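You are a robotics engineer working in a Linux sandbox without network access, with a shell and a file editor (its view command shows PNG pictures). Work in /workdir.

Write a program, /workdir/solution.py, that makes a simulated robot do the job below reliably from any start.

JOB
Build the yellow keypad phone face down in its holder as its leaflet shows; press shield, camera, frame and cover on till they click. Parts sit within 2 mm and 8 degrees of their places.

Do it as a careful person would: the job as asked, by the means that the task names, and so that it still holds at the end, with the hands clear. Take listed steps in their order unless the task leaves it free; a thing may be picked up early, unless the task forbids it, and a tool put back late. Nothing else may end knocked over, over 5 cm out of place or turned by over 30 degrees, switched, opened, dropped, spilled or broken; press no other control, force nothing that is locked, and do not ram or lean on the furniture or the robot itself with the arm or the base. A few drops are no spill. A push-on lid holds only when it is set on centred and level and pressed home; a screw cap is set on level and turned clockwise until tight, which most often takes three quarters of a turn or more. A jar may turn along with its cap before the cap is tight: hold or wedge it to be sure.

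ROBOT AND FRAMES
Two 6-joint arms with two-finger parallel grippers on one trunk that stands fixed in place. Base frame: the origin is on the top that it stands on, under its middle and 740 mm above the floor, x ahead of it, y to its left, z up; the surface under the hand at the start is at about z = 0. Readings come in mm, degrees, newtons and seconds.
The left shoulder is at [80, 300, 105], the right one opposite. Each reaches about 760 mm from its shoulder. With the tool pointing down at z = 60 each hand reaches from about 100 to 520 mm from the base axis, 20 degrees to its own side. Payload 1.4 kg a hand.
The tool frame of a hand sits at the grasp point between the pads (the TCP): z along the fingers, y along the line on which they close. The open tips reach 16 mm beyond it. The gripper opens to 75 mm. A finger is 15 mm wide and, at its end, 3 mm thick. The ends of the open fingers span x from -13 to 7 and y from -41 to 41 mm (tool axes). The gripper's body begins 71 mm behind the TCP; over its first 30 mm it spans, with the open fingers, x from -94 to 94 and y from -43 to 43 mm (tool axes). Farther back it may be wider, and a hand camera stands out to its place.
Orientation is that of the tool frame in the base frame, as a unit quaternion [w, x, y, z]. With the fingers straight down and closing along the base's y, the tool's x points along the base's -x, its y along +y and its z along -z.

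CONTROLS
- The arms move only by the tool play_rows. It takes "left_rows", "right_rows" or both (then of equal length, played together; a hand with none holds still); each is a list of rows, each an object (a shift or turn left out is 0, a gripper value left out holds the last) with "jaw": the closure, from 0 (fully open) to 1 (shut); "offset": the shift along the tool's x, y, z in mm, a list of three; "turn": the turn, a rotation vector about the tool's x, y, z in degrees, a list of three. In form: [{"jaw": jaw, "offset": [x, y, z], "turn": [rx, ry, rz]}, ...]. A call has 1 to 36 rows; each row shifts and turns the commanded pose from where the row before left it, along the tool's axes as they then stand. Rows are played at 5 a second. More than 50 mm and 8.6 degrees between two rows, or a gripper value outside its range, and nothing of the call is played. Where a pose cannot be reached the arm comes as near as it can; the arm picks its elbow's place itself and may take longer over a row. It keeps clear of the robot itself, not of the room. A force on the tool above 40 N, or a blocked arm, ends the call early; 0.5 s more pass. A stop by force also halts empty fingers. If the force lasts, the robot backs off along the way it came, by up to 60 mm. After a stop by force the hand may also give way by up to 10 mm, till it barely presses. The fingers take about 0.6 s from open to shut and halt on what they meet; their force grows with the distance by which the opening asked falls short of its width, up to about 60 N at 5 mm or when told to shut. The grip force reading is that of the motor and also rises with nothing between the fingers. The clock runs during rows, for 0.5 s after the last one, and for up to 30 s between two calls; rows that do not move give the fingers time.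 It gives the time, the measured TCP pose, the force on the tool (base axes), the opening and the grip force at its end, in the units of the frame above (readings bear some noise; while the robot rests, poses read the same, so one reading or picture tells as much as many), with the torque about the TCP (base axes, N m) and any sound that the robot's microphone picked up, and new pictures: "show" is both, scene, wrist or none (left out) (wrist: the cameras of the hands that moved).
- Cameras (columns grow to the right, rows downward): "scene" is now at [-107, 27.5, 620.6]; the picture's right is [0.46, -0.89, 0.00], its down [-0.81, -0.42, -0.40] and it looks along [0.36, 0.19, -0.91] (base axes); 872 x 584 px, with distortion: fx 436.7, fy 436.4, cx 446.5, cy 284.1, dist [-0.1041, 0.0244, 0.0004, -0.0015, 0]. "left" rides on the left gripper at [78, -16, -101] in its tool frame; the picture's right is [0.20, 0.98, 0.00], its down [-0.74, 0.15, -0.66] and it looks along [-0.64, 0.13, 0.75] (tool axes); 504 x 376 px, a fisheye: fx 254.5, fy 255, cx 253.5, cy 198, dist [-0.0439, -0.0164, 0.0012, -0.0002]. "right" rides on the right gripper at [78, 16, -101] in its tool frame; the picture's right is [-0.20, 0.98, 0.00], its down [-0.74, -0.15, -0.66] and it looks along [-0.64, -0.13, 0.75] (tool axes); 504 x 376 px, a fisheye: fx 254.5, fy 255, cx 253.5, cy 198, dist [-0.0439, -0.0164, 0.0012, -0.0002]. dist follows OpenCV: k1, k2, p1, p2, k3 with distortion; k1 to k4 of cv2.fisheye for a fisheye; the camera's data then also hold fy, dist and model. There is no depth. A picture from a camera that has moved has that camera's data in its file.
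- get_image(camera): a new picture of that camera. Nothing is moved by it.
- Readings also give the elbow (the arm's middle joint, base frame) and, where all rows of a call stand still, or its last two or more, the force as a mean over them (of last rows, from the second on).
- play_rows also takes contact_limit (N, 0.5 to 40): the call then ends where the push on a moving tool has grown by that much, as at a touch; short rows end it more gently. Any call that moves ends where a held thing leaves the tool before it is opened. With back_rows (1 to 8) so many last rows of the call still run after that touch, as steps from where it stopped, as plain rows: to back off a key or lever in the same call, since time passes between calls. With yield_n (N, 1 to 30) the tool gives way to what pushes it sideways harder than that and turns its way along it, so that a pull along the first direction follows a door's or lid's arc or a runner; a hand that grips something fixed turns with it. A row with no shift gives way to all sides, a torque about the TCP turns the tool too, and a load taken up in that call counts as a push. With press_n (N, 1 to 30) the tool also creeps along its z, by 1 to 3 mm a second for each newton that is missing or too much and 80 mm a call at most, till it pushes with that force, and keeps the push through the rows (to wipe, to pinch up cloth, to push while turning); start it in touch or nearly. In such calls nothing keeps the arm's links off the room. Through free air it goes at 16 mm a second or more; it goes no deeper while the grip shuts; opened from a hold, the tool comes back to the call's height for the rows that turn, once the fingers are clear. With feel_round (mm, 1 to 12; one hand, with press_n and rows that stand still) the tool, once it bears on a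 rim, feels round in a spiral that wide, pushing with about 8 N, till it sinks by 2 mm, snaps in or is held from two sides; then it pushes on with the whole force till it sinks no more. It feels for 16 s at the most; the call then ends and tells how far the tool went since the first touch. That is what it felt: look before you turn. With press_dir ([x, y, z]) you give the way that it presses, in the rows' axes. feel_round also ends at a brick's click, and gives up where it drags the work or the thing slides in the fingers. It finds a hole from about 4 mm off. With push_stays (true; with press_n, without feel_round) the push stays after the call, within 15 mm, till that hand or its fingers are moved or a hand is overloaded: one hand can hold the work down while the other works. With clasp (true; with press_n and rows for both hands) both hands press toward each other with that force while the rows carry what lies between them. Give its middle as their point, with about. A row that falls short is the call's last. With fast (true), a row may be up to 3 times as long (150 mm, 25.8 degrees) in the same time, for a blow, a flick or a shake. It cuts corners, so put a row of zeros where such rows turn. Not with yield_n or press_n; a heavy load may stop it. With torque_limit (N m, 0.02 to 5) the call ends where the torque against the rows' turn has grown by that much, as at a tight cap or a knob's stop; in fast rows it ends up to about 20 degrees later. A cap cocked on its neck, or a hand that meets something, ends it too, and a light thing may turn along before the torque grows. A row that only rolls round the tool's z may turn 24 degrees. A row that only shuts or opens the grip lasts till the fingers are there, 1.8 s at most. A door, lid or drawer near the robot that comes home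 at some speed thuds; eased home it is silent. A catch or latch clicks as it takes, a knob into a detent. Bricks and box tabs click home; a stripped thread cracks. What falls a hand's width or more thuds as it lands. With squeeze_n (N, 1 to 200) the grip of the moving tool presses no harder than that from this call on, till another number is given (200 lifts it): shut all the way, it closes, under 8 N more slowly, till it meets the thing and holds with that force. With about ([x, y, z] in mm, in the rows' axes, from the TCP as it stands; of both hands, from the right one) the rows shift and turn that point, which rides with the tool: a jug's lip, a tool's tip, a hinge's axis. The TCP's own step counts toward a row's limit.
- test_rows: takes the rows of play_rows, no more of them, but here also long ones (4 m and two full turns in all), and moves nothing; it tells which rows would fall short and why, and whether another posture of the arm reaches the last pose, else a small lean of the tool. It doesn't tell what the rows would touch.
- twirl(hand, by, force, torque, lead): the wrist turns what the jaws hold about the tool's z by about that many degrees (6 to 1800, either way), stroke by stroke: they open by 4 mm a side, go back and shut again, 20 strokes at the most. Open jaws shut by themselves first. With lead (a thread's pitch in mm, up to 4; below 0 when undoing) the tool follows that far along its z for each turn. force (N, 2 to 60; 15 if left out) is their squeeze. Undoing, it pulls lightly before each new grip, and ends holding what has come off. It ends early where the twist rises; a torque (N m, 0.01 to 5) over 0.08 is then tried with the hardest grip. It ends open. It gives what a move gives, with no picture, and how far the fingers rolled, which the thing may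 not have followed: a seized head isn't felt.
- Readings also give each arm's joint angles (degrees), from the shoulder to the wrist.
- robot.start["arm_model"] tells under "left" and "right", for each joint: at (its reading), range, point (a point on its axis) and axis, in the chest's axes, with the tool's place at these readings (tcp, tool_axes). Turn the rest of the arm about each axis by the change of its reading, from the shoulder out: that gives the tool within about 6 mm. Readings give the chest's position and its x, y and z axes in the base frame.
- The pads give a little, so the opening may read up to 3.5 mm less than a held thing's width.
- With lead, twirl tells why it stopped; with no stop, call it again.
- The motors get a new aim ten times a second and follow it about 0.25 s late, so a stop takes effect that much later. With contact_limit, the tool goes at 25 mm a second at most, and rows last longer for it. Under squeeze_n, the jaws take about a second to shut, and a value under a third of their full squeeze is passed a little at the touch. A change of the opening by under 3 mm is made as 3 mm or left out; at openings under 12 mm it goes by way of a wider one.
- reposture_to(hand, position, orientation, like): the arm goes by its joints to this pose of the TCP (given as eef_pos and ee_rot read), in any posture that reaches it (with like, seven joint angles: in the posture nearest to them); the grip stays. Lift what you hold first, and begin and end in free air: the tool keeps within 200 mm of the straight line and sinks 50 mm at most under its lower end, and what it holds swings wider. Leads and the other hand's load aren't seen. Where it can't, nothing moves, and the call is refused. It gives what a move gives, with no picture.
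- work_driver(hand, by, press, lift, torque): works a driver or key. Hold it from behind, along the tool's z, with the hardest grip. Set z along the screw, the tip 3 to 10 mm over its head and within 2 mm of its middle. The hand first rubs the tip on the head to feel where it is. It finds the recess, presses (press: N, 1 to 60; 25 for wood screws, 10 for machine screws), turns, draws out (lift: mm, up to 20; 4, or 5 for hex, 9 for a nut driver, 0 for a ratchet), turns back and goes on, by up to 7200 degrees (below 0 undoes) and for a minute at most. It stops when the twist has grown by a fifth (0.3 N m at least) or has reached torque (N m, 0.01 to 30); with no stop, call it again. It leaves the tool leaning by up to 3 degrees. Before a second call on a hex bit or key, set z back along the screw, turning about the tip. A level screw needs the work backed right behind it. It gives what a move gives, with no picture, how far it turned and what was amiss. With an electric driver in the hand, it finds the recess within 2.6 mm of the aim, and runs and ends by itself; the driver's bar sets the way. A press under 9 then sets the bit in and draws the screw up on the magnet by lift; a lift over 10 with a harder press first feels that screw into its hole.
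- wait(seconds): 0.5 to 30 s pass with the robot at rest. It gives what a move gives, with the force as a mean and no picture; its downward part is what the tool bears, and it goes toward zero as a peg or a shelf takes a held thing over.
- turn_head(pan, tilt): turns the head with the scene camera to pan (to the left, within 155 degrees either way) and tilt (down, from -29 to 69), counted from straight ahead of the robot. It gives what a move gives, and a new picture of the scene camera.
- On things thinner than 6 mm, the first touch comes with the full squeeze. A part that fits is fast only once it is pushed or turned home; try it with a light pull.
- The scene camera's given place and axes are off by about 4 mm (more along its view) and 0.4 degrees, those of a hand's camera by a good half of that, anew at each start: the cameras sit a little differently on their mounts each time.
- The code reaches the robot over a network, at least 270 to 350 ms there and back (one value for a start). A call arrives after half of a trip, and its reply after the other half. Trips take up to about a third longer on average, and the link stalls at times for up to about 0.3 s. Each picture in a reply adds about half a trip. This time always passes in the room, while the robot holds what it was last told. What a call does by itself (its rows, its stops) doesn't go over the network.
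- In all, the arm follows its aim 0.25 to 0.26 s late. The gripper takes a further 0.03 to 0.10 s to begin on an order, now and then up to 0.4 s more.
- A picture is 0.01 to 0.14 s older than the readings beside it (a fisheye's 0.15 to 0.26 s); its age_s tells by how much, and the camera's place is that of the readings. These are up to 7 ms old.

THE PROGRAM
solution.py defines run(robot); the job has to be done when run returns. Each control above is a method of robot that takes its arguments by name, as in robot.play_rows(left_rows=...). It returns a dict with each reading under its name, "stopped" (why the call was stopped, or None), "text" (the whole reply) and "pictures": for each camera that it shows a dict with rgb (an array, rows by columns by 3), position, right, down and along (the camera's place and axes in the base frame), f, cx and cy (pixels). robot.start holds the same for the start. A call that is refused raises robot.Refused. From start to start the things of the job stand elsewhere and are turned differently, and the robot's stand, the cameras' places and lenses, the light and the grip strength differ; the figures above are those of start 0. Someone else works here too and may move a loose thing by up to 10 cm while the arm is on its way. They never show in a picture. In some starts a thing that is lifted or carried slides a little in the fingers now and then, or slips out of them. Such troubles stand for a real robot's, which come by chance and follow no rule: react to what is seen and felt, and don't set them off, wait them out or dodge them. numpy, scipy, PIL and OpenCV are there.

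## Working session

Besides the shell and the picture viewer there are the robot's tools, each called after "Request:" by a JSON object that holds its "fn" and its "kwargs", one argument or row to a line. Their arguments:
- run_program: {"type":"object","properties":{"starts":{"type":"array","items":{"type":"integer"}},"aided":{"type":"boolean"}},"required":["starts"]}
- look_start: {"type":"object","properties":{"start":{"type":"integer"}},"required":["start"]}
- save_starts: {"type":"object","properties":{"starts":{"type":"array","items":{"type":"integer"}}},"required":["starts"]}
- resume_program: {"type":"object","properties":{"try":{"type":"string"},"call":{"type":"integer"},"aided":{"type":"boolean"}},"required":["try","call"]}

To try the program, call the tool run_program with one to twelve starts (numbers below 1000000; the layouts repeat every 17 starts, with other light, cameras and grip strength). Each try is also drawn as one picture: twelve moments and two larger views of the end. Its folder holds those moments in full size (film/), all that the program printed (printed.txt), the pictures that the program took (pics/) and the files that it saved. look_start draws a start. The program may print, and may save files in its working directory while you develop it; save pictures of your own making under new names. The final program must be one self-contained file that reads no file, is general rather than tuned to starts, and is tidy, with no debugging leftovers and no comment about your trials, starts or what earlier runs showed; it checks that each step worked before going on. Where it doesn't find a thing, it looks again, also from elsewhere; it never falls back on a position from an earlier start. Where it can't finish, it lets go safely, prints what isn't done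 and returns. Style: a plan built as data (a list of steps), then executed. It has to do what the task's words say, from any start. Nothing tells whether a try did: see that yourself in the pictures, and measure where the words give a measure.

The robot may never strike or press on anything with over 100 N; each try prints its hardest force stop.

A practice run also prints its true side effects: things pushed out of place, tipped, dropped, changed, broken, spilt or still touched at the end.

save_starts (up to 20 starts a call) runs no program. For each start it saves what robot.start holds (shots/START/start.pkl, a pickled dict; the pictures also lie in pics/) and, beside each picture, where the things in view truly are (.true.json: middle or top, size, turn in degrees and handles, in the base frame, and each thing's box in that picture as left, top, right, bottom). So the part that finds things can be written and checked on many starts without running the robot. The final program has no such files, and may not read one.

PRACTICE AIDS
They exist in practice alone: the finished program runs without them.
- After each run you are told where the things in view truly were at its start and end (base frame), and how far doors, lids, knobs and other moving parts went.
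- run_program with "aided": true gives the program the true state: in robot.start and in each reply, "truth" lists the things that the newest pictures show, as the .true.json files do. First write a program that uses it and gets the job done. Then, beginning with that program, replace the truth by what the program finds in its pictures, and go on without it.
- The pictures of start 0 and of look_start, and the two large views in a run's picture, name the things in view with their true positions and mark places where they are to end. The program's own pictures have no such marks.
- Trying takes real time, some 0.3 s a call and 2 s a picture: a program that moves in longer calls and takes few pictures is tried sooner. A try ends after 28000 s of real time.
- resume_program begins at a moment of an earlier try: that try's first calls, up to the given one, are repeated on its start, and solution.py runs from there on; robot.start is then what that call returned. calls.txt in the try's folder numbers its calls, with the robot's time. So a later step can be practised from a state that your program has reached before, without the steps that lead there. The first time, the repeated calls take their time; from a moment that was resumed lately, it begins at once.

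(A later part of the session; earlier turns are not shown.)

```bash
cd /workdir/dev; cat src/g_hand.py src/h_sight.py src/i_bench.py
```

```text
# ---------------------------------------------------------------- the hands

DRAG = np.array([0.35, 0.65, 0.42, 0.4, 0.5, 0.5])      # friction: how far each joint trails its command
STIFFNESS = np.radians([80, 80, 80, 20, 20, 20])        # N m for a degree
SAG = np.array([0, -0.05, 0.1, 0, 0, 0])
# Errors of an arm's readings: joint offsets, joint gains per 100 degrees, the foot's pose, and what those leave over.
OFFSET, GAIN, FOOT, LOOSE = slice(0, 6), slice(6, 12), slice(12, 18), slice(18, 24)
LOOSE_DOUBT = np.array([0.5, 0.5, 0.45, 0.15, 0.15, 0.12]) ** 2
ARM_DOUBT = np.diag(np.r_[np.array([0.4, 0.4, 0.5, 2.2, 1.8, 2.2] + [0.5] * 6 + [15, 15, 15, 0.2, 0.3, 0.2]) ** 2, LOOSE_DOUBT])
OPEN = 75.0
SHOULDER, FINE_JOINTS = np.eye(6)[1], [1, 3, 4, 5]


class Trouble(Exception):
    """A step did not go as it should."""


class Hand:
    """One arm with its gripper and camera. Goals are true poses, as far as the map knows them."""

    def __init__(self, robot, world, side):
        self.robot, self.world, self.side, self.camera = robot, world, side, side + " camera"
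        self.chain = Chain(robot.start, side)
        self.angles, self.sag, self.drag, self.holding = self.chain.rest, SAG.copy(), DRAG.copy(), None
        self.resume()
        self.slot = world.reserve(side, ARM_DOUBT)
        world.arms[side] = self
        world.state[self.slot][[OFFSET.start + 1, FOOT.start + 4]] = 0.7, -0.9
        world.measure(None, side, self.chain.home, (1.5, 1.5, 2.5, 50, 50, 50))
        mount = inv(self.chain.home) @ Picture(robot.start["pictures"][side], self.camera).read
        world.put(self.camera, side, mount, doubt_of(1.6, 1.6, 2.2, 0.2, 0.2, 0.2))
        world.put(side + " fingers", side, np.eye(4), np.zeros((6, 6)))
        self.note(robot.start)

    def true_pose(self, angles=None):
        """The hand's pose at these readings, and how it depends on the arm's errors."""
        angles = self.angles if angles is None else angles
        errors, travel = self.world.state[self.slot], (angles - self.chain.rest) / 100
        angles = angles + errors[OFFSET] + errors[GAIN] * travel
        foot = pose(self.chain.points[0])
        place = foot @ nudge(errors[FOOT]) @ inv(foot) @ self.chain.hand(angles) @ nudge(errors[LOOSE])
        slope = self.chain.jacobian(angles)
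        return place, np.hstack([slope, slope * travel, adjoint(inv(place) @ foot), np.eye(6)])

    @property
    def place(self):
        return self.true_pose()[0]

    def readings_for(self, goal):
        """The joint readings at which the hand truly has this pose, or None."""
        angles = self.chain.solve(goal)
        for _ in range(3):
            if angles is not None:
                angles = self.chain.solve(goal @ inv(self.true_pose(angles)[0]) @ self.chain.hand(angles), angles)
        return angles

    def reaches(self, *goals):
        return all(self.chain.room(self.readings_for(goal)) > 2.5 for goal in goals)

    def note(self, reply):
        """Takes in the readings; the position, which is given more finely, refines the angles."""
        angles = np.array(reply[self.side + "_joint angles"])[self.chain.joints]
        miss = carry(HAND @ inv(self.chain.hand(angles)), reply[self.side + "_eef_pos"])
        angles = angles + np.linalg.pinv(self.chain.jacobian(angles, inv(HAND))[:3]) @ miss
        share = 0.7 * np.exp(-np.linalg.norm(angles - self.angles) / 60) if (angles != self.angles).any() else 1.0
        self.world.fade(np.arange(len(self.world.state))[self.slot][LOOSE], share, LOOSE_DOUBT)
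        self.reply, self.angles, self.width = reply, angles, reply[self.side + "_width"]

    def resume(self):
        """Takes the command to be where the arm stands."""
        self.aim = self.angles - self.sag
        self.command = self.chain.hand(self.aim) @ inv(HAND)

    def rows(self, aims, pace):
        """Rows that take the command through these joint angles, with the height changing evenly."""
        rows = []
        for aim in aims:
            start, end = self.chain.hand(self.aim), self.chain.hand(aim)
            way = [self.chain.hand(self.aim + share * (aim - self.aim)) for share in np.linspace(0, 1, 5)]
            legs = 4 * np.array([step_of(inv(one) @ other) for one, other in zip(way, way[1:])])
            count = int(max(np.linalg.norm(legs[:, :3], axis=1).max() / 38, np.linalg.norm(legs[:, 3:], axis=1).max() / 7,
                            np.abs(aim - self.aim).max() / 9) / pace) + 1
            for share in np.arange(1, count + 1) / count:
                there = self.chain.hand(self.aim + share * (aim - self.aim))
                there[2, 3] = start[2, 3] + share * (end[2, 3] - start[2, 3])
                step = step_of(inv(self.command) @ there @ inv(HAND))
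                offset, spin = step[:3].round(1), step[3:].round(2)
                rows.append({"offset": offset.tolist(), "turn": spin.tolist()})
                self.command = self.command @ nudge(np.r_[offset, spin])
            self.aim = aim
        return rows

    def play(self, aims, pace=1.0, opening=None, look=False, **options):
        rows = self.rows(aims, pace)
        if opening is not None:
            rows[0]["jaw"] = float(np.clip(1 - opening / OPEN, 0, 1))
        for first in range(0, len(rows), 36):
            show = {"show": "wrist"} if look and first + 36 >= len(rows) else {}
            self.note(self.robot.play_rows(**{self.side + "_rows": rows[first:first + 36]}, **show, **options))
            if self.reply["stopped"] or "out of reach" in self.reply["text"]:
                self.resume()
                raise Trouble(f"the {self.side} arm stopped short: {self.reply['stopped'] or 'out of reach'}")

    def drive(self, angles, by_way_of=(), **options):
        """Takes the joints to these readings: each is led by its friction's lag, then left at ease."""
        way = angles - (by_way_of[-1] if len(by_way_of) else self.angles)
        far, moving = np.abs(way) > 1.0, np.abs(way) > 0.03
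        edge = angles - self.sag + np.sign(way) * self.drag * moving
        lead_in = [edge - way * min(0.5, 2.0 / np.abs(way).max())] if np.abs(way).max() > 2.5 else []
        self.play([stop - self.sag for stop in by_way_of] + lead_in + [edge] * 3 + [angles - self.sag], **options)
        miss = np.clip(self.angles - angles, -0.8, 0.8) * moving
        self.sag = np.clip(self.sag + miss * np.where(far, 0.5, 0.3), -0.8, 0.8)
        self.drag = np.clip(self.drag + np.where(far, 0.3 * (DRAG - self.drag), -0.3 * miss * np.sign(way)), 0.1, 1.0)

    def slopes(self, angles=None):
        """The hand's pose, and how its x, y, z and yaw in the base frame change with each joint."""
        place, slope = self.true_pose(angles)
        return place, np.vstack([place[:3, :3] @ slope[:3, OFFSET], place[2, :3] @ slope[3:, OFFSET]])

    def shoulder(self, rise, angles=None):
        """The change of the readings by which the shoulder alone raises the hand by so much."""
        return SHOULDER * rise / self.slopes(angles)[1][2, 1]

    def over(self, angles, rise):
        """The readings at which the hand stands higher by so much: straight up, or else by the shoulder alone."""
        straight = self.readings_for(raised(self.true_pose(angles)[0], rise))
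        return straight if self.chain.room(straight) > 2.5 else angles + self.shoulder(rise, angles)

    def stance(self, goal):
        angles = self.readings_for(goal)
        if self.chain.room(angles) < 1.0:
            raise Trouble(f"the {self.side} hand cannot get there")
        return angles

    def rise(self, height, **options):
        self.drive(self.angles + self.shoulder(height), **options)

    def sink(self, depth, **options):
        """Lowers the hand gently by so much, to bear with about 3 N on what it meets there."""
        self.play([self.angles - self.sag + self.shoulder(-depth) + SHOULDER * (DRAG + 0.6)] * 4, pace=0.08, **options)

    def trim(self, goal, within, yaw_within, heights=(-np.inf, np.inf)):
        """Nudges shoulder and wrist toward the goal, unless the hand is near enough. Tells whether it was.

        While the hand is within `heights` of the goal, only the place counts where the shoulder would set it down.
        """
        angles = self.angles.copy()
        for _ in range(3):
            place, slope = self.slopes(angles)
            error = np.r_[goal[:3, 3] - place[:3, 3], rotvec(goal[:3, :3] @ place[:3, :3].T)[2]]
            angles[FINE_JOINTS] += np.linalg.solve(slope[:, FINE_JOINTS], error)
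        change = angles - self.angles
        shifts = np.linalg.norm(slope[:2], axis=0) * np.abs(change)
        level = heights[0] <= self.place[2, 3] - goal[2, 3] <= heights[1]
        wanted = np.array([False, not level, False, shifts[3] > within, shifts[4] > within, abs(change[5]) > yaw_within])
        if wanted.any():
            run_up = [] if level else [self.angles + SHOULDER * (min(change[1], 0) - 2.0)] * 2
            self.drive(self.angles + change * wanted, run_up, look=True)
        return not wanted.any()

    def ease(self):
        """The command that takes the strain off the hand and leaves it where it is."""
        return self.angles - self.sag + SHOULDER * 0.3

    def leaning(self, force):
        """The command with which the hand, where it stands, pushes with this force."""
        torques = self.slopes()[1][:3].T @ force * 180 / np.pi / 1000
        return self.angles - self.sag + torques / STIFFNESS + SHOULDER * DRAG

    def grip(self, opening, squeeze=200, look=False):
        """Opens or shuts the fingers and waits for them."""
        rows = [{"jaw": float(np.clip(1 - opening / OPEN, 0, 1))}, {}]
        for _ in range(3):
            self.note(self.robot.play_rows(**{self.side + "_rows": rows}, squeeze_n=squeeze, **{"show": "wrist"} if look else {}))
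            if abs(self.width - opening) < 3 or self.reply[self.side + "_grasp_force"] > min(squeeze, 20) / 2:
                break

    def heard(self, sound):
        return sound in self.reply["text"].lower()

    def picture(self):
        """The picture of the last reply, or else a new one, with the gripper marked as hidden."""
        reply = self.reply if self.side in (self.reply.get("pictures") or {}) else self.robot.get_image(camera=self.side)
        picture = Picture(reply["pictures"][self.side], self.camera)
        hand = self.world.pose(self.side, self.camera)
        picture.hidden |= picture.outline(carry(hand, PALM))
        picture.fingers = np.zeros_like(picture.hidden)
        for side in (-1, 1):
            sections = [np.c_[finger_section(z, self.width, side), np.full(4, z)] for z in FINGER_SECTIONS[:, 0]]
            for pair in zip(sections, sections[1:]):
                picture.fingers |= picture.outline(carry(hand, np.vstack(pair)))
        return picture
# ---------------------------------------------------------------- looking

VIEW_DOUBT = doubt_of(0.12, 0.12, 0.2, 0.12, 0.12, 0.06)     # what no single picture can get better than


def assemble(world, name, without=None):
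    """The prisms of a thing with all that lies on it."""
    prisms = list(LOOKS[name])
    for child in world.children(name):
        if child != without:
            place = world.places[child]
            prisms += moved(assemble(world, child, without), *place[:3, 3], yaw_of(place))
    return prisms


def stack_of(world, name):
    """All that a thing lies in or on, from the bottom up, and the thing itself."""
    return (stack_of(world, world.parents[name]) if world.parents[name] in LOOKS else []) + [name]


def root_of(world, name):
    return stack_of(world, name)[0]


def cover_of(world, picture, name):
    """The pixels that a thing may cover."""
    shape = Shape(assemble(world, name))
    corners = [(x, y, z) for x in (shape.low[0] - 1, shape.high[0] + 1) for y in (shape.low[1] - 1, shape.high[1] + 1)
               for z in (0, shape.high[2])]
    return picture.outline(carry(world.pose(name, picture.camera), corners))


def observe(world, picture, name, hidden, without=None, least=0.45, slack=None):
    """Aligns a thing's model with a picture and, if they match, tells the map. Returns the fit.

    With `slack`, a thing that is not where the map expects it is taken to have moved by about so much.
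    """
    shape = Shape(assemble(world, name, without))
    guess, slope = world.between(picture.camera, name)
    doubt = slope @ world.cov @ slope.T + VIEW_DOUBT
    eye = inv(guess)[:3, 3]
    low, high = np.maximum(shape.low, eye - 1.7 * eye[2]), np.minimum(shape.high, eye + 1.7 * eye[2])
    if eye[2] < 20 or (high - low)[:2].min() < 4:
        return Fit(guess, np.zeros((6, 6)), 0.0, 0.0)
    pixel = np.linalg.norm(eye - np.clip(eye * (1, 1, 0), low + (high - low) / 4, high - (high - low) / 4)) / picture.focal[0]
    cell = max(0.7 * pixel, np.sqrt(np.prod((high - low)[:2]) / 60000))
    if without:
        hidden = hidden | cover_of(world, picture, without)
    root = root_of(world, name)
    backdrop = None if root == name else (Shape(assemble(world, root, name)), world.pose(root, picture.camera))
    start, reach = guess, 3 * np.sqrt(doubt[0, 0] + doubt[1, 1] + doubt[2, 2] / 2)
    if reach > 9 * cell:
        turns = 2 * np.sqrt(doubt[5, 5]) * np.linspace(-1, 1, 5) if doubt[5, 5] > 2 else [0]
        for _, start in search(picture, shape, guess, reach, turns, max(2 * cell, reach / 30), hidden):
            pass
    if reach > 4 * cell:
        start = fit(picture, shape, guess, doubt, 2 * cell, start, hidden, (low, high), backdrop, 6).place
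    found = fit(picture, shape, guess, doubt, cell, start, hidden, (low, high), backdrop)
    step = step_of(inv(guess) @ found.place)
    found.surprise = np.sqrt(step @ np.linalg.solve(doubt, step))
    if slack is not None and found.seen > 0.15 and (found.match < least or found.surprise > 4.5):
        world.loosen(name, slack)
        return observe(world, picture, name, hidden, without, least)
    found.taken = found.match > least and found.seen > 0.15 and found.surprise < 7
    if found.taken:
        world.learn(slope, doubt, step, found.information)
    return found


def observe_fingers(world, hand):
    """Learns how the hand's camera sits on its mount from the look of the empty fingers."""
    picture, shape = hand.picture(), Shape(fingers_look(hand.width), FINGER_SECTIONS[0, 0])
    guess, slope = world.between(hand.camera, hand.side + " fingers")
    doubt = slope @ world.cov @ slope.T + doubt_of(0.15, 0.1, 0.25, 0.02, 0.02, 0.02)
    window = ((-10, -hand.width / 2 - 12), (42, hand.width / 2 + 12))
    found = fit(picture, shape, guess, doubt, 1.2, window=window)
    found = fit(picture, shape, guess, doubt, 0.5, found.place, window=window)
    if found.match > 0.8:
        world.learn(slope, doubt, step_of(inv(guess) @ found.place), found.information)
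    return found
# ---------------------------------------------------------------- moving and looking

CLEAR = 56.0            # height at which the finger ends travel over the work
SLID = doubt_of(1.5, 1.5, 1.0, 3, 3, 3)


class Bench:
    """The two hands and the map, with the moves and looks that all steps share."""

    def __init__(self, robot):
        self.robot, self.world = robot, Map()
        self.hands = [Hand(robot, self.world, side) for side in ("left", "right")]
        self.active = None

    def park(self, hand):
        way = 1 if hand.side == "left" else -1
        up = hand.over(hand.angles, max(0.0, 90 - hand.place[2, 3]))
        hand.drive(hand.stance(hand_pose((260, 460 * way, 150), 40 * way, 25)), [up])
        if self.active is hand:
            self.active = None

    def travel(self, hand, goal, rise, **options):
        """Up, across and down to some height over a pose, with the other hand out of the way."""
        if self.active not in (None, hand):
            self.park(self.active)
        self.active, there, height = hand, hand.stance(goal), hand.place[2, 3]
        cruise = np.clip(height, CLEAR, 120)
        stops = [hand.over(hand.angles, max(0.0, CLEAR - height)), hand.over(there, max(rise, cruise - goal[2, 3]))]
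        near = np.linalg.norm((goal - hand.place)[:2, 3]) < 70 and height > goal[2, 3] + 12
        hand.drive(hand.over(there, rise), [] if near else stops, look=True, **options)

    def look(self, hand, *names, slack=None):
        """Looks with a hand's camera at things and at what they lie on. Tells whether all of them were seen."""
        world, picture = self.world, hand.picture()
        hidden, seen = grow(picture.fingers, 2).astype(np.uint8), []
        if hand.holding:
            if hand.holding in names:
                seen.append(observe(world, picture, hand.holding, grow(picture.fingers, 1).astype(np.uint8), slack=SLID))
            hidden |= cover_of(world, picture, hand.holding)
        names = [name for name in names if name != hand.holding]
        if names and root_of(world, names[0]) == "holder":
            stack = stack_of(world, names[0])
            for lower, upper in zip(stack, stack[1:]):
                observe(world, picture, lower, hidden, without=upper if lower == "holder" or len(names) == 1 else None)
        elif names and root_of(world, names[0]) != names[0]:
            observe(world, picture, root_of(world, names[0]), hidden)
        seen += [observe(world, picture, name, hidden, slack=slack) for name in names]
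        return all(found.taken for found in seen)

    def fingertip(self, name, spot, hands=None):
        """The hand that best reaches a spot on a thing with its shut fingers, and its pose in the thing's frame."""
        point, options = carry(self.world.pose(name), spot), []
        for hand, pitch in itertools.product(hands or self.hands, range(0, 31, 5)):
            spoke = point[:2] - hand.chain.points[0, :2]
            goal = hand_pose(point, np.degrees(np.arctan2(spoke[1], spoke[0])), pitch) @ pose((6.4 if pitch else 1, 0, 0))
            if hand.reaches(goal):
                options.append((pitch + 4 * (hand is not self.active) + 0.01 * np.linalg.norm(spoke), hand, goal))
        if not options:
            raise Trouble(f"no hand reaches the {name}")
        _, hand, goal = min(options, key=lambda option: option[0])
        return hand, inv(self.world.pose(name)) @ goal

    def touch(self, hand, name, stand):
        """Sets the shut fingers gently on a thing, with the hand in this pose of the thing's frame."""
        def goal():
            return self.world.pose(name) @ stand

        self.travel(hand, goal(), 24, opening=0, squeeze_n=10)
        if not self.look(hand, name):
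            raise Trouble(f"the {name} is not to be seen")
        hand.drive(hand.stance(goal()) + hand.shoulder(5), look=True)
        for _ in range(3):
            self.look(hand, name)
            if hand.trim(goal(), 0.8, 10):
                break
        hand.sink(hand.place[2, 3] - goal()[2, 3] + 1, look=True)
        self.look(hand, name)
        say('  touch', name, err(hand, goal()), hand.reply[hand.side + '_contact_force'])
        return hand.place[2, 3] - goal()[2, 3]
```

```bash
cd /workdir/dev; cat src/j_parts.py x_dev.py x_setup.py x_one.py mk.sh pics.py
```

```text
# ---------------------------------------------------------------- handling parts


@dataclass
class Grasp:
    hand: Hand
    hold: np.ndarray    # the hand's pose in the part's frame
    axis: int           # the part's axis along which the fingers close
    spin: float         # how far the part is turned in the place that it goes to
    cost: float


def hold_for(part, axis, yaw, pitch):
    """The hand's pose in a part's frame, with the pads' touching patch in the middle of its sides."""
    tips, lean = np.mean(part.tips), np.radians(pitch)
    patch = min(5.5, 0.5 * min(part.size[2] - tips, 3.0) / max(np.tan(lean), 1e-3))
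    return hand_pose((0, 0, tips + patch * np.sin(lean)), yaw - 90 * axis, pitch) @ pose((6.4 - patch, 0, 0))


def choose_grasp(bench, name, source, target, spins):
    """The best grasp with which one hand takes a part from one pose to another, or None."""
    part, options = PARTS[name], []
    for rank, (axis, _) in enumerate(part.grips):
        axis = "xy".index(axis)
        for pitch, yaw, spin, hand in itertools.product(range(0, 36, 5), (90, 270), spins, bench.hands):
            hold = hold_for(part, axis, yaw, pitch)
            ends = source @ hold, target @ flat(0, 0, 0, spin) @ hold
            spokes = [end[:2, 3] - hand.chain.points[0, :2] for end in ends]
            rolls = [abs(wrap(yaw_of(end) - np.degrees(np.arctan2(y, x)))) for end, (x, y) in zip(ends, spokes)]
            if max(rolls) < 125:
                cost = pitch + 8 * rank + 0.03 * max(rolls) + 0.02 * np.linalg.norm(spokes, axis=1).max()
                options.append((Grasp(hand, hold, axis, spin, cost), ends))
    for grasp, ends in sorted(options, key=lambda option: option[0].cost):
        if grasp.hand.reaches(*ends):
            return grasp
    return None


def pick(bench, name, grasp):
    """Takes a part by its sides and lifts it."""
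    world, hand, part = bench.world, grasp.hand, PARTS[name]
    width, window = part.size[grasp.axis], (part.tips[1] - part.tips[0]) / 2
    opening = min(width + 6, part.room) if world.parents[name] == part.host else width + 12

    def goal():
        return world.pose(name) @ grasp.hold

    bench.travel(hand, goal(), 28, opening=opening)
    if not bench.look(hand, name, slack=doubt_of(4, 4, 0.3, 0.3, 0.3, 5)):
        world.forget(name)
        raise Trouble(f"the {name} is not where it was")
    hand.drive(hand.stance(goal()) + hand.shoulder(9), look=True)
    for _ in range(4):
        bench.look(hand, name)
        if hand.trim(goal(), (opening - width) / 8, 2.0):
            break
    for attempt in range(10):
        slack = window + 0.06 * max(attempt - 3, 0)
        if hand.trim(goal(), 0.8, 1.0, (-slack, slack)):
            break
        if not bench.look(hand, name) or tilt_of(inv(goal()) @ hand.place) > 6:
            raise Trouble(f"the fingers do not get round the {name}")
    say('  pick err', err(hand, goal()), attempt)
    hand.grip(0, part.squeeze)
    if not width - 3.5 < hand.width < width + 1.5:
        raise Trouble(f"the fingers did not close on the {name}")
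    order = [0, 1, 2, 3, 4, 5] if grasp.axis else [1, 0, 2, 4, 3, 5]
    world.hand_to(name, hand.side)
    world.loosen(name, doubt_of(*np.array([0.3, 3, 0.2, 3, 0.7, 5])[order]))
    world.measure(hand.side, name, inv(grasp.hold), np.array([99, 0.1, 99, 0.3, 99, 0.3])[order])
    hand.holding = name
    hand.drive(hand.over(hand.angles, 25), [hand.angles + hand.shoulder(8)], look=True)
    if not bench.look(hand, name) or hand.width < width - 3.5:
        raise Trouble(f"the {name} did not come up with the fingers")
    say('  in hand', step_of(inv(grasp.hold) @ world.pose(hand.side, name)), hand.width)


def insert(bench, name, grasp):
    """Lines a held part up over its seat by sight, sets it down there and lets go."""
    world, hand, part = bench.world, grasp.hand, PARTS[name]
    seat, half = flat(*part.seat, grasp.spin), max(part.size[:2]) / 2

    def goal(rise=0.0):
        return raised(world.pose(part.host) @ seat @ world.pose(hand.side, name), rise)

    bench.travel(hand, goal(), 22)
    if not bench.look(hand, part.host, name, slack=SLID):
        raise Trouble(f"the {name} and the {part.host} are not both to be seen")
    say('  in hand', step_of(inv(grasp.hold) @ world.pose(hand.side, name)), hand.width)
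    hand.drive(hand.stance(goal(part.depth)) + hand.shoulder(9), look=True)
    bench.look(hand, part.host, name)
    hand.drive(hand.stance(goal(part.depth)) + hand.shoulder(3.5), look=True)
    for jitter in ((0, 0), (0, 0), (0.5, 0), (-0.5, 0), (0, 0)):
        for attempt in range(8):
            bench.look(hand, part.host)
            within = part.play * (0.45 + 0.04 * attempt)
            if hand.trim(pose((*jitter, 0)) @ pose(WRONG(name)) @ goal(part.depth), within, np.degrees(within / half)):
                break
        say('  lined', step_of(inv(seat) @ world.pose(name, part.host)), attempt)
        hand.sink(hand.place[2, 3] - goal()[2, 3], look=True)
        bench.look(hand, part.host, name)
        lie = inv(seat) @ world.pose(name, part.host)
        ray = lie[:3, 3] - (inv(seat) @ world.pose(hand.camera, part.host))[:3, 3]
        offset = lie[:2, 3] + ray[:2] / ray[2] * (np.clip(lie[2, 3], 0, part.depth) - lie[2, 3])
        say('  down ', step_of(lie), offset, hand.reply[hand.side + '_contact_force'], sounds(hand.reply), true(name))
        if np.abs(offset).max() < part.play + 0.15 and lie[2, 3] < max(part.depth, 0.6 - min(part.tips)) or any(WRONG(name)):
            break
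        hand.drive(hand.stance(goal(part.depth)) + hand.shoulder(3.5), [hand.angles + hand.shoulder(8)], look=True)
    hand.play([hand.ease()] * 2)
    release(bench, hand, part.host, min(max(12.2, part.size[grasp.axis] + 4.5), part.room))
    world.put(name, part.host, seat, np.zeros((6, 6)))


def release(bench, hand, support, opening):
    """Lets go of the held part and draws the fingers up clear of it."""
    hand.grip(opening)
    say('  open', hand.width, sounds(hand.reply))
    bench.world.hand_to(hand.holding, support)
    hand.holding = None
    hand.rise(16, pace=0.2)


def inspect(bench, hand, names):
    """Looks at parts in the phone from both sides, and returns those that do not lie flat in their seats."""
    world = bench.world
    for name in names:
        part = PARTS[name]
        tilt = np.degrees(1.2 / np.array(part.size[1::-1]))
        seat = flat(*part.seat, np.round(yaw_of(world.places[name]) / part.same) * part.same)
        world.put(name, part.host, seat, doubt_of(1, 1, 1, *tilt, 2 * tilt.min()))
    world.loosen("shell", doubt_of(0.4, 0.4, 0, 0, 0, 0.3))
    middle = hand.over(hand.angles, max(0.0, 52 - hand.place[2, 3]))
    swing = np.eye(6)[0] * 45 / np.linalg.norm(hand.slopes(middle)[1][:2, 0])
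    views = 0
    for side in (0, 1, -1):
        hand.drive(middle + side * swing, opening=OPEN, look=True)
        views += bench.look(hand, *names, slack=SLID)
    bad = []
    for name in names:
        part, place = PARTS[name], world.places[name]
        lie = step_of(inv(flat(*part.seat, np.round(yaw_of(place) / part.same) * part.same)) @ place)
        say('RESULT', name, lie, views, true(name))
        if views < 2 or lie[2] > 0.9 or np.abs(lie[:2]).max() > part.play + 0.6:
            bad.append(name)
    return bad


def press(bench, name, spot):
    """Presses on a spot of a part with the shut fingers, harder and harder. Tells whether it clicked."""
    hand, stand = bench.fingertip(name, spot)
    bench.touch(hand, name, stand)
    clicked = hand.heard("snap")
    for force in (8, 14, 20, 26, 32):
        if not clicked:
            hand.play([hand.leaning(np.array([0, 0, -force]))] * 4, pace=0.3)
            clicked = hand.heard("snap")
            say('  press', force, err(hand, bench.world.pose(name) @ stand), hand.reply[hand.side + '_contact_force'], sounds(hand.reply))
    hand.play([hand.ease()] * 2, pace=0.3)
    hand.rise(16, pace=0.3)
    return clicked
# ---- development harness
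import pickle, time, traceback, copy
np.set_printoptions(linewidth=220,suppress=True,precision=2)
NAMES={'shell':'front shell','keypad':'rubber keypad','display':'display module','earpiece':'blue earpiece','board':'circuit board','lamp':'torch lamp','motor':'vibration motor','speaker':'ringer speaker','sim':'sim card','battery':'green battery','shield':'shield can','camera':'square camera','frame':'inner frame','cover':'battery cover'}
LOG=[]; TRUTH={}; LINES=[]
def slim(o):
    d={k:v for k,v in o.items() if k!='pictures'}
    d['pictures']={c:dict(p,rgb=cv2.imencode('.png',np.asarray(p['rgb']))[1].tobytes()) for c,p in (o.get('pictures') or {}).items()}
    return d
def say(*a):
    LINES.append('[%d] '%(len(LOG))+' '.join(('%.2f'%x if isinstance(x,float) else str(x)) for x in a))
class Spy:
    def __init__(s,robot):
        s._r=robot; s.start=robot.start; s.Refused=robot.Refused; LOG.append(('start',{},slim(robot.start))); s._t(robot.start)
    def _t(s,o):
        for t in o.get('truth') or []: TRUTH[t['name']]=t
    def __getattr__(s,n):
        def f(**k):
            o=getattr(s._r,n)(**k); LOG.append((n,k,slim(o))); s._t(o); return o
        return f
OBS=[]
_observe=observe
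def observe(world,picture,name,hidden,without=None,*a,**k):
    g=world.pose(name,picture.camera); snap=(dict(world.parents),dict(world.places)); n0=len(LINES)
    f=_observe(world,picture,name,hidden,without,*a,**k)
    OBS.append(dict(i=len(LOG)-1,camera=picture.camera,name=name,without=without,guess=g,fit=(f.place,f.information,f.match,f.seen),snap=snap,root=world.pose(root_of(world,name),picture.camera),hidden=np.packbits(hidden)))
    say('   see',name,'m',f.match,'v',f.seen,'s',float(getattr(f,'surprise',0)),step_of(inv(g)@f.place))
    return f
def finish():
    open('lines.txt','w').write('\n'.join(LINES)+'\n'); pickle.dump((LOG,OBS),open('log.pkl','wb'))
def tpose(t): return flat(*t['centre'][:2],t['foot_top_z'][0],t['yaw'])
def sounds(o): return [l for l in o['text'].split('\n') if not l.startswith(('left','right','time','chest','head'))]
def err(h,goal): return np.r_[h.place[:3,3]-goal[:3,3],rotvec(h.place[:3,:3]@goal[:3,:3].T)]
def true(name):
    t=TRUTH.get(NAMES[name],{}); return [t.get(k) for k in('centre','foot_top_z','yaw','tilt')]
def run(real):
    robot=Spy(real)
    try: experiment(robot)
    except Exception: print(traceback.format_exc()[-500:]); say(traceback.format_exc())
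    finish()
def setup(robot):
    B=Bench(robot); W=B.world
    for h in B.hands:
        observe_fingers(W,h); B.park(h)
        for w in(45,18): h.grip(w,look=True); say('fingers',observe_fingers(W,h).match,step_of(W.places[h.camera])[:3])
    o=robot.turn_head(pan=0,tilt=62); p=Picture(o['pictures']['scene'],'scene'); W.put('scene',None,p.read,doubt_of(4,4,5,.4,.4,.4))
    for name in('holder','housing rack','small rack'):
        W.put(name,None,flat(340,0,0,-90),doubt_of(10,10,.2,.05,.05,4))
    for n,part in PARTS.items():
        if n not in('display','shield','lamp'): W.put(n,part.rack,flat(*part.slot,RACK_TOP),doubt_of(.4,.4,.1,.2,.2,.7))
    for name in('holder','housing rack','small rack'):
        r=search(p,Shape(assemble(W,name)),W.pose(name,'scene'),420,np.arange(-24,25,4) if name!='holder' else [-4,0,4],3.0,count=2)
        t=W.pose('scene')@r[0][1]; W.put(name,None,flat(*t[:2,3],0,yaw_of(t)),doubt_of(10,10,.2,.05,.05,3)); observe(W,p,name,p.hidden,least=0.35)
    return B,W
BAD={}
def WRONG(name): return BAD.get(name,(0,0,0))
SPOT={'camera':[(0,0,3.9)],'shield':[(0,0,3.6)],'frame':[(0,26,8.9),(0,-44,8.9)],'cover':[(0,0,7),(0,40,7),(0,-40,7)]}
def experiment(robot):
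    B,W=setup(robot); rng=np.random.default_rng(int(abs(W.pose('housing rack')[1,3])*100))
    for h in B.hands:
        for name,spot in(('holder',(0,0,22)),('battery',(0,0,5.3)),('board',(0,10,1.3))):
            try: _,stand=B.fingertip(name,spot,[h])
            except Trouble: continue
            if tilt_of(stand)>12: continue
            e=B.touch(h,name,stand)
            if abs(e)<1.6: W.measure(name,h.side,raised(W.pose(h.side,name),-e),(99,99,.2,99,99,99))
            h.rise(16)
    for name in ORDER:
        part=PARTS[name]; say('=====',name); loose=name in('display','shield','lamp')
        if name not in('shell',) and rng.uniform()<0.2: a=rng.uniform(0,6.28); BAD[name]=(1.3*np.cos(a),1.3*np.sin(a),0); say('wrong',np.array(BAD[name]))
        for attempt in range(4):
            try:
                if name not in W.parents:
                    B.park(B.active) if B.active else 0; robot.turn_head(pan=0,tilt=62)
                    t=TRUTH[NAMES[name]]; W.put(name,None,tpose(t),doubt_of(2,2,.3,.2,.2,2)); loose=True
                g=choose_grasp(B,name,W.pose(name),W.pose(part.host)@pose(part.seat),range(0,360,part.same) if loose else[0]); h=g.hand
                say(h.side,'axis',g.axis,'spin',g.spin,'pitch %.0f'%tilt_of(g.hold),'cost',g.cost)
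                pick(B,name,g); insert(B,name,g); BAD.clear()
                if not inspect(B,h,[name]): break
            except Trouble as e:
                say('TROUBLE',e); h=B.active; h.grip(max(h.width+4,13)); h.rise(25)
                if h.holding: W.forget(h.holding); h.holding=None
        else: break
        for spot in SPOT.get(name,[]):
            ok=press(B,name,spot); say('PRESSED',name,ok)
            if ok: break
        if name in SPOT: inspect(B,B.active,[name])
    B.park(B.active)
ORDER=['shell','earpiece','keypad','display']+list(PARTS)[4:]
#!/bin/bash
cd /workdir/dev; python - "$@" <<'PY'
import glob,sys
open('../solution.py','w').write('\n\n'.join(open(f).read() for f in sorted(glob.glob('src/*.py'))+sys.argv[1:]))
PY
python -m py_compile ../solution.py
grep -q "^def run" ../solution.py || echo NO RUN; python -m pyflakes ../solution.py 2>/dev/null | head
import sys
from w import *
def load(run): return pickle.load(open('/workdir/runs/%s/log.pkl'%run,'rb'))
def sheet(run,calls,cols=3,crop=(110,60,400,330),scale=1.5):
    LOG,_=load(run); ims=[]
    for i in calls:
        for c,p in LOG[i][2]['pictures'].items():
            im=unslim(p)['rgb']
            if c!='scene' and crop: im=im[crop[1]:crop[3],crop[0]:crop[2]]
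            im=cv2.resize(im,None,fx=scale,fy=scale,interpolation=cv2.INTER_CUBIC); cv2.putText(im,'%d %s'%(i,c),(5,18),0,0.6,(255,0,0),2); ims.append(im)
    save(tile(ims,cols))
def obs(run,name):
    LOG,OBS=load(run); out=[]
    for o in OBS:
        if o['name']==name and o['camera']!='scene' and o['camera'].split()[0] in LOG[o['i']][2]['pictures']:
            p=Picture(unslim(LOG[o['i']][2]['pictures'][o['camera'].split()[0]]),o['camera'])
            o['p']=p; o['hid']=np.unpackbits(o['hidden'])[:p.hidden.size].reshape(p.hidden.shape); o['run']=run; out.append(o)
    return out
```

```bash
cd /workdir; for s in 13 0; do echo "######## $s"; grep -v "   see" runs/016_start$s/lines.txt | cut -c1-200; done
```

```text
######## 13
[3] fingers 0.92 [-73.83 -15.06 113.3 ]
[4] fingers 0.84 [-73.68 -15.02 113.32]
[6] fingers 0.81 [-80.37  17.31 119.53]
[7] fingers 0.84 [-80.15  17.02 119.64]
[12]   touch holder [-0.27  0.04  0.21 -0.77  0.19 -0.4 ] [-1.7, 0.1, 1.9]
[17]   touch battery [ 0.54 -0.5   0.23  0.16 -0.26 -0.01] [-3.3, 2.9, 1.8]
[21]   touch board [-0.49 -0.58 -0.52  0.15 -0.12 -0.01] [0.8, -0.4, 3.9]
[29]   touch battery [ 1.2   2.17  1.36  0.6  -0.28  0.11] [-0.4, -1.5, 1.4]
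[30] ===== shell
[30] left axis 0 spin 0 pitch 0 cost 6.98
[34]   pick err [ 0.46 -0.17 -0.24  0.37  0.08 -0.03] 1
[36]   in hand [ 0.64  0.01 -0.31  0.38 -0.15 -0.16] 55.10
[37]   in hand [ 0.65  0.01 -0.3   0.49 -0.12 -0.1 ] 55.10
[40]   lined [ 0.87  1.46  7.12  1.23 -0.61  0.14] 1
[41]   down  [ 0.42 -0.21  0.25 -0.17 -0.15  0.03] [ 0.42 -0.21] [-1.7, -0.3, 3.3] [] [[345.0, 170.0, 27.0], [22.0, 31.0], -90.0, 0]
[43]   open 60.10 []
[47] RESULT shell [ 0.29 -0.41  0.63 -0.54 -0.7  -0.03] 3 [[345.0, 170.0, 27.0], [22.0, 31.0], -90.0, 0]
[47] ===== earpiece
[47] left axis 0 spin 0 pitch 0 cost 9.45
[54]   pick err [-0.29  0.54  0.19 -0.08  0.09  0.05] 5
[56]   in hand [-1.82 -0.33 -0.15 -2.73 -2.37  3.72] 15.30
[57]   in hand [-1.83 -0.42 -0.06 -3.84 -3.47  4.14] 15.30
[61]   lined [ 0.6   0.89  6.87  0.96 -0.4   0.02] 2
[62]   down  [ 0.1  -0.28  1.12  0.32  0.26  0.17] [ 0.1  -0.28] [-2.3, 0.7, 2.3] [] [[398.0, 169.0, 30.0], [27.0, 33.0], -86.0, 8]
[64]   open 20.30 []
[68] RESULT earpiece [  0.27  -2.05   0.23 -12.35   0.6    4.94] 3 [[398.0, 169.0, 27.0], [24.0, 30.0], -86.0, 19]
[68] left axis 0 spin 0 pitch 0 cost 8.04
[75]   pick err [ 0.12  0.23  0.59  1.37 -2.97  0.26] 3
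[76] TROUBLE the fingers did not close on the earpiece
[78] left axis 0 spin 0 pitch 5 cost 13.01
[88]   pick err [0.27 0.21 0.36 2.09 0.93 0.16] 8
[89] TROUBLE the fingers did not close on the earpiece
[91] left axis 0 spin 0 pitch 0 cost 7.96
[104]   pick err [-0.54 -0.04  1.95 -0.38  0.39  0.69] 9
[106]   in hand [-2.82 -0.05  0.83  0.03  0.25 -0.02] 15.10
[107] TROUBLE the earpiece and the shell are not both to be seen
######## 0
[3] fingers 0.91 [-76.83 -20.36 115.06]
[4] fingers 0.85 [-76.65 -20.42 115.04]
[6] fingers 0.87 [-78.2   16.59 117.32]
[7] fingers 0.83 [-78.09  16.67 117.18]
[13]   touch holder [-0.05  0.47 -0.08  0.38  0.08  0.05] [-0.6, 0.8, 3.4]
[19]   touch battery [-0.61 -0.24  0.16  0.06  0.21 -0.21] [-4.2, 2.4, 1.8]
[24]   touch board [ 0.54  0.48 -0.66 -0.24 -0.2   0.08] [-1.9, -1.1, 3.3]
[25] ===== shell
[25] left axis 0 spin 0 pitch 0 cost 7.07
[28]   pick err [-0.39  0.2   0.02  0.29 -0.37  0.02] 1
[30]   in hand [-0.12  0.03 -0.1   0.07 -0.72 -0.1 ] 55.20
[31]   in hand [-0.14  0.01 -0.05  0.15 -0.67 -0.02] 55.20
[35]   lined [ 0.21  1.03  8.3   0.96 -0.38  0.02] 2
[36]   down  [ 0.07 -0.64  0.16 -0.63  0.1  -0.02] [ 0.07 -0.64] [-1.7, 1.6, 2.6] [] [[345.0, 170.0, 27.0], [22.0, 31.0], -90.0, 0]
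[38]   open 60.20 []
[42] RESULT shell [-0.11 -0.54  0.81 -0.42 -0.04 -0.08] 3 [[345.0, 170.0, 27.0], [22.0, 31.0], -90.0, 0]
[42] ===== earpiece
[42] left axis 0 spin 0 pitch 0 cost 9.72
[46]   pick err [-0.57 -0.65 -0.48 -0.09  0.12  0.19] 2
[48]   in hand [-1.24 -0.04 -0.75  0.05 -0.34 -0.03] 15.10
[49]   in hand [-1.17 -0.09 -0.78  0.08 -0.79 -0.04] 15.10
[59]   lined [ 0.98  2.25  9.59  1.48 -0.5  -0.06] 7
[60]   down  [ 0.4   0.88  1.07 -0.06 -0.05 -0.02] [0.4  0.88] [-2.5, 0.2, 2.1] [] [[400.0, 170.0, 28.0], [26.0, 31.0], -90.0, 3]
[62]   lined [ 0.08  0.19  1.6  -0.14 -0.08  0.13] 1
[63]   down  [-0.02  0.26  1.04 -0.45 -0.07  0.14] [-0.02  0.26] [-1.8, 1.0, 0.9] [] [[400.0, 170.0, 28.0], [26.0, 30.0], -90.0, 2]
[65]   open 20.20 []
[69] RESULT earpiece [ 0.15 -0.47  0.13 -5.68 -0.46 -0.81] 3 [[400.0, 170.0, 25.0], [24.0, 27.0], -90.0, 0]
[69] ===== keypad
[69] left axis 1 spin 0 pitch 0 cost 8.64
[75]   pick err [-0.28 -0.71 -0.27  0.23  0.16 -0.03] 4
[77]   in hand [ 0.81  0.08 -0.49  0.09  0.92  0.22] 46.20
[78]   in hand [ 0.87  0.13 -0.68  0.13  0.81  0.26] 46.20
[83]   lined [ 1.18  1.01  7.03  0.84 -0.87  0.07] 3
[84]   down  [-0.14 -0.68  0.78 -0.43  0.26  0.05] [-0.14 -0.68] [-1.2, 1.0, 1.0] [] [[313.0, 171.0, 26.0], [23.0, 30.0], -90.0, 1]
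[87]   lined [-0.18  0.19  2.21  0.22 -0.05 -0.18] 2
[88]   down  [-0.57 -0.16  1.1  -0.17  0.27 -0.21] [-0.57 -0.16] [-1.5, 0.9, 0.5] [] [[313.0, 171.0, 27.0], [23.0, 30.0], -90.0, 1]
[90]   open 51.00 []
[94] RESULT keypad [-0.73 -0.28  0.71  0.42  2.83  0.09] 3 [[313.0, 171.0, 26.0], [22.0, 29.0], -90.0, 2]
[94] ===== display
[94] wrong [ 0.88 -0.95  0.  ]
[96] left axis 0 spin 0 pitch 0 cost 8.45
[97] TROUBLE the display is not where it was
[101] left axis 0 spin 0 pitch 0 cost 8.45
[102] TROUBLE the display is not where it was
[106] left axis 0 spin 0 pitch 0 cost 8.45
[107] TROUBLE the display is not where it was
[111] left axis 0 spin 0 pitch 0 cost 8.45
[112] TROUBLE the display is not where it was
```

```bash
cd /workdir; for s in 3 7; do echo "######## $s"; grep -v "   see" runs/016_start$s/lines.txt | grep -v "in hand\|pick err\|  open" | cut -c1-200; done
```

```text
######## 3
[3] fingers 0.91 [-78.7  -16.95 117.93]
[4] fingers 0.91 [-78.61 -16.78 117.96]
[6] fingers 0.87 [-77.6   17.   116.37]
[7] fingers 0.85 [-77.45  16.77 116.39]
[12]   touch board [ 0.51 -1.07 -0.18 -0.09 -0.31 -0.07] [-1.7, 1.1, 1.8]
[18]   touch holder [0.06 0.43 0.59 0.09 0.25 0.36] [-2.3, -0.4, 3.4]
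[23]   touch battery [ 0.3   0.38  0.39  0.41 -0.14  0.06] [-2.1, 0.1, 2.0]
[28]   touch board [-0.56 -0.04 -0.25  0.01 -0.2   0.2 ] [1.2, 1.0, 1.9]
[29] ===== shell
[29] right axis 0 spin 0 pitch 0 cost 9.62
[47]   lined [-0.16  1.32  7.    0.87  0.16  0.28] 1
[48]   down  [ 0.09  0.11  1.27 -0.43 -0.01  0.05] [0.09 0.11] [-0.7, -0.4, 1.1] [] [[345.0, -130.0, 28.0], [23.0, 33.0], -90.0, 0]
[54] RESULT shell [ 0.15  0.02  0.63 -0.86 -0.08 -0.26] 3 [[345.0, -130.0, 27.0], [22.0, 31.0], -90.0, 0]
[54] ===== earpiece
[54] right axis 0 spin 0 pitch 0 cost 8.41
[66]   lined [-0.33  0.75  5.57  0.63  0.45 -0.02] 3
[67]   down  [ 0.06  0.32  0.92 -0.16  0.19 -0.1 ] [0.06 0.32] [-0.9, -1.6, 1.1] [] [[400.0, -130.0, 28.0], [26.0, 30.0], -90.0, 0]
[73] RESULT earpiece [-0.09 -0.17  0.37 -0.24  0.33  0.27] 3 [[401.0, -130.0, 25.0], [24.0, 27.0], -90.0, 0]
[73] ===== keypad
[73] right axis 1 spin 0 pitch 0 cost 8.33
[81]   lined [-0.84  1.21  6.4   0.74  0.65 -0.03] 0
[82]   down  [ 0.09  0.12  1.62  0.   -0.3  -0.02] [0.09 0.12] [-2.2, -1.2, 2.5] [] [[314.0, -130.0, 26.0], [23.0, 29.0], -90.0, 0]
[88] RESULT keypad [ 0.12  0.16  1.14  2.37 -0.54 -0.26] 3 [[314.0, -130.0, 25.0], [22.0, 29.0], -90.0, 2]
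[88] right axis 1 spin 0 pitch 0 cost 7.78
[92] TROUBLE the fingers did not close on the keypad
[94] right axis 1 spin 0 pitch 0 cost 7.78
[102]   lined [-0.89  0.78  6.03  0.69  0.6   0.02] 0
[103]   down  [ 0.17 -0.29  0.47 -0.25 -0.19  0.08] [ 0.17 -0.29] [-2.2, -1.2, 3.0] [] [[313.0, -130.0, 25.0], [22.0, 28.0], -90.0, 1]
[109] RESULT keypad [ 0.09 -0.18  0.28  0.64 -0.43  0.03] 3 [[313.0, -130.0, 25.0], [22.0, 27.0], -90.0, 0]
[109] ===== display
[111] right axis 0 spin 0 pitch 0 cost 7.88
[125]   lined [-0.28  1.12  6.32  0.93  0.22  0.01] 5
[126]   down  [ 0.24 -0.28  0.2   0.04 -0.25  0.12] [ 0.24 -0.28] [0.0, 0.1, 2.6] [] [[366.0, -131.0, 26.0], [23.0, 28.0], -90.0, 1]
[132] RESULT display [ 0.16 -0.86  0.47 -0.17  0.25  0.06] 3 [[366.0, -131.0, 25.0], [24.0, 27.0], -90.0, 0]
[132] ===== board
[132] wrong [-0.86 -0.97  0.  ]
[132] right axis 0 spin 0 pitch 5 cost 16.05
[147] TROUBLE the board and the shell are not both to be seen
[151] right axis 0 spin 0 pitch 0 cost 7.57
[152] TROUBLE the board is not where it was
[156] right axis 0 spin 0 pitch 0 cost 7.57
[157] TROUBLE the board is not where it was
[161] right axis 0 spin 0 pitch 0 cost 7.57
[162] TROUBLE the board is not where it was
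######## 7
[3] fingers 0.88 [-77.55 -16.03 116.54]
[4] fingers 0.85 [-77.44 -16.02 116.52]
[6] fingers 0.89 [-79.37  17.71 121.11]
[7] fingers 0.89 [-79.22  17.43 121.11]
[13]   touch holder [ 0.95 -0.8   0.51  0.07  0.02 -0.09] [-1.2, 1.7, 1.9]
[18]   touch board [-0.04 -0.38 -0.02  0.33 -0.01  0.05] [-1.8, 0.9, 3.3]
[23]   touch holder [-0.11 -0.17  0.91  0.12 -0.06  0.23] [-2.7, -2.0, 2.4]
[27]   touch battery [-0.5   0.19  0.88  0.26  0.09 -0.02] [-2.3, -1.8, 1.6]
[28] ===== shell
[28] left axis 0 spin 0 pitch 0 cost 10.43
[43]   lined [ 0.66  0.31  5.21  0.7  -0.09  0.16] 6
[44]   down  [-0.16 -0.37  0.02  0.06  0.38  0.15] [-0.16 -0.37] [3.3, -2.9, 4.4] [] [[345.0, -30.0, 27.0], [22.0, 32.0], -90.0, 1]
[50] RESULT shell [-0.23 -0.35 -0.28 -0.69 -0.86 -0.03] 3 [[345.0, -30.0, 27.0], [22.0, 31.0], -90.0, 0]
[50] ===== earpiece
[50] right axis 0 spin 0 pitch 0 cost 9.88
[63]   lined [-0.47  0.41  5.88  0.72 -0.04  0.16] 3
[64]   down  [-0.17  0.13  0.67  0.04 -0.37  0.11] [-0.17  0.13] [-1.8, -1.3, 1.6] [] [[400.0, -30.0, 27.0], [25.0, 29.0], -90.0, 1]
[70] RESULT earpiece [-0.12 -0.48  0.72 -3.01  0.11 -0.34] 3 [[400.0, -30.0, 25.0], [24.0, 27.0], -90.0, 0]
[70] ===== keypad
[70] right axis 1 spin 0 pitch 0 cost 8.98
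[85]   lined [-1.05  0.78  8.6   0.53  0.66 -0.04] 6
[86]   down  [ 0.39 -0.24  1.14 -0.33 -0.49 -0.02] [ 0.39 -0.24] [-0.8, -1.3, 2.1] [] [[313.0, -30.0, 26.0], [23.0, 29.0], -90.0, 1]
[92] RESULT keypad [ 0.21 -0.26  0.17  0.74 -0.1  -0.25] 3 [[313.0, -30.0, 25.0], [22.0, 27.0], -90.0, 0]
[92] ===== display
[94] right axis 0 spin 0 pitch 0 cost 11.69
[96] TROUBLE the display is not where it was
[100] right axis 0 spin 0 pitch 0 cost 11.45
[114]   lined [-0.38  0.66  6.35  0.8   0.39  0.28] 4
[115]   down  [-0.06 -0.12  0.26  0.19 -0.08  0.33] [-0.06 -0.12] [-2.5, -2.5, 0.8] [] [[366.0, -30.0, 26.0], [23.0, 28.0], -90.0, 1]
[121] RESULT display [ 0.06 -0.46  0.37  0.35  0.46  0.27] 3 [[366.0, -30.0, 25.0], [24.0, 27.0], -90.0, 0]
[121] ===== board
[121] left axis 0 spin 0 pitch 0 cost 10.18
[130] TROUBLE the board and the shell are not both to be seen
[134] right axis 0 spin 0 pitch 0 cost 9.23
[135] TROUBLE the board is not where it was
[139] right axis 0 spin 0 pitch 0 cost 9.23
[146] TROUBLE the board and the shell are not both to be seen
[150] right axis 0 spin 0 pitch 0 cost 9.20
[157] TROUBLE the board and the shell are not both to be seen
```

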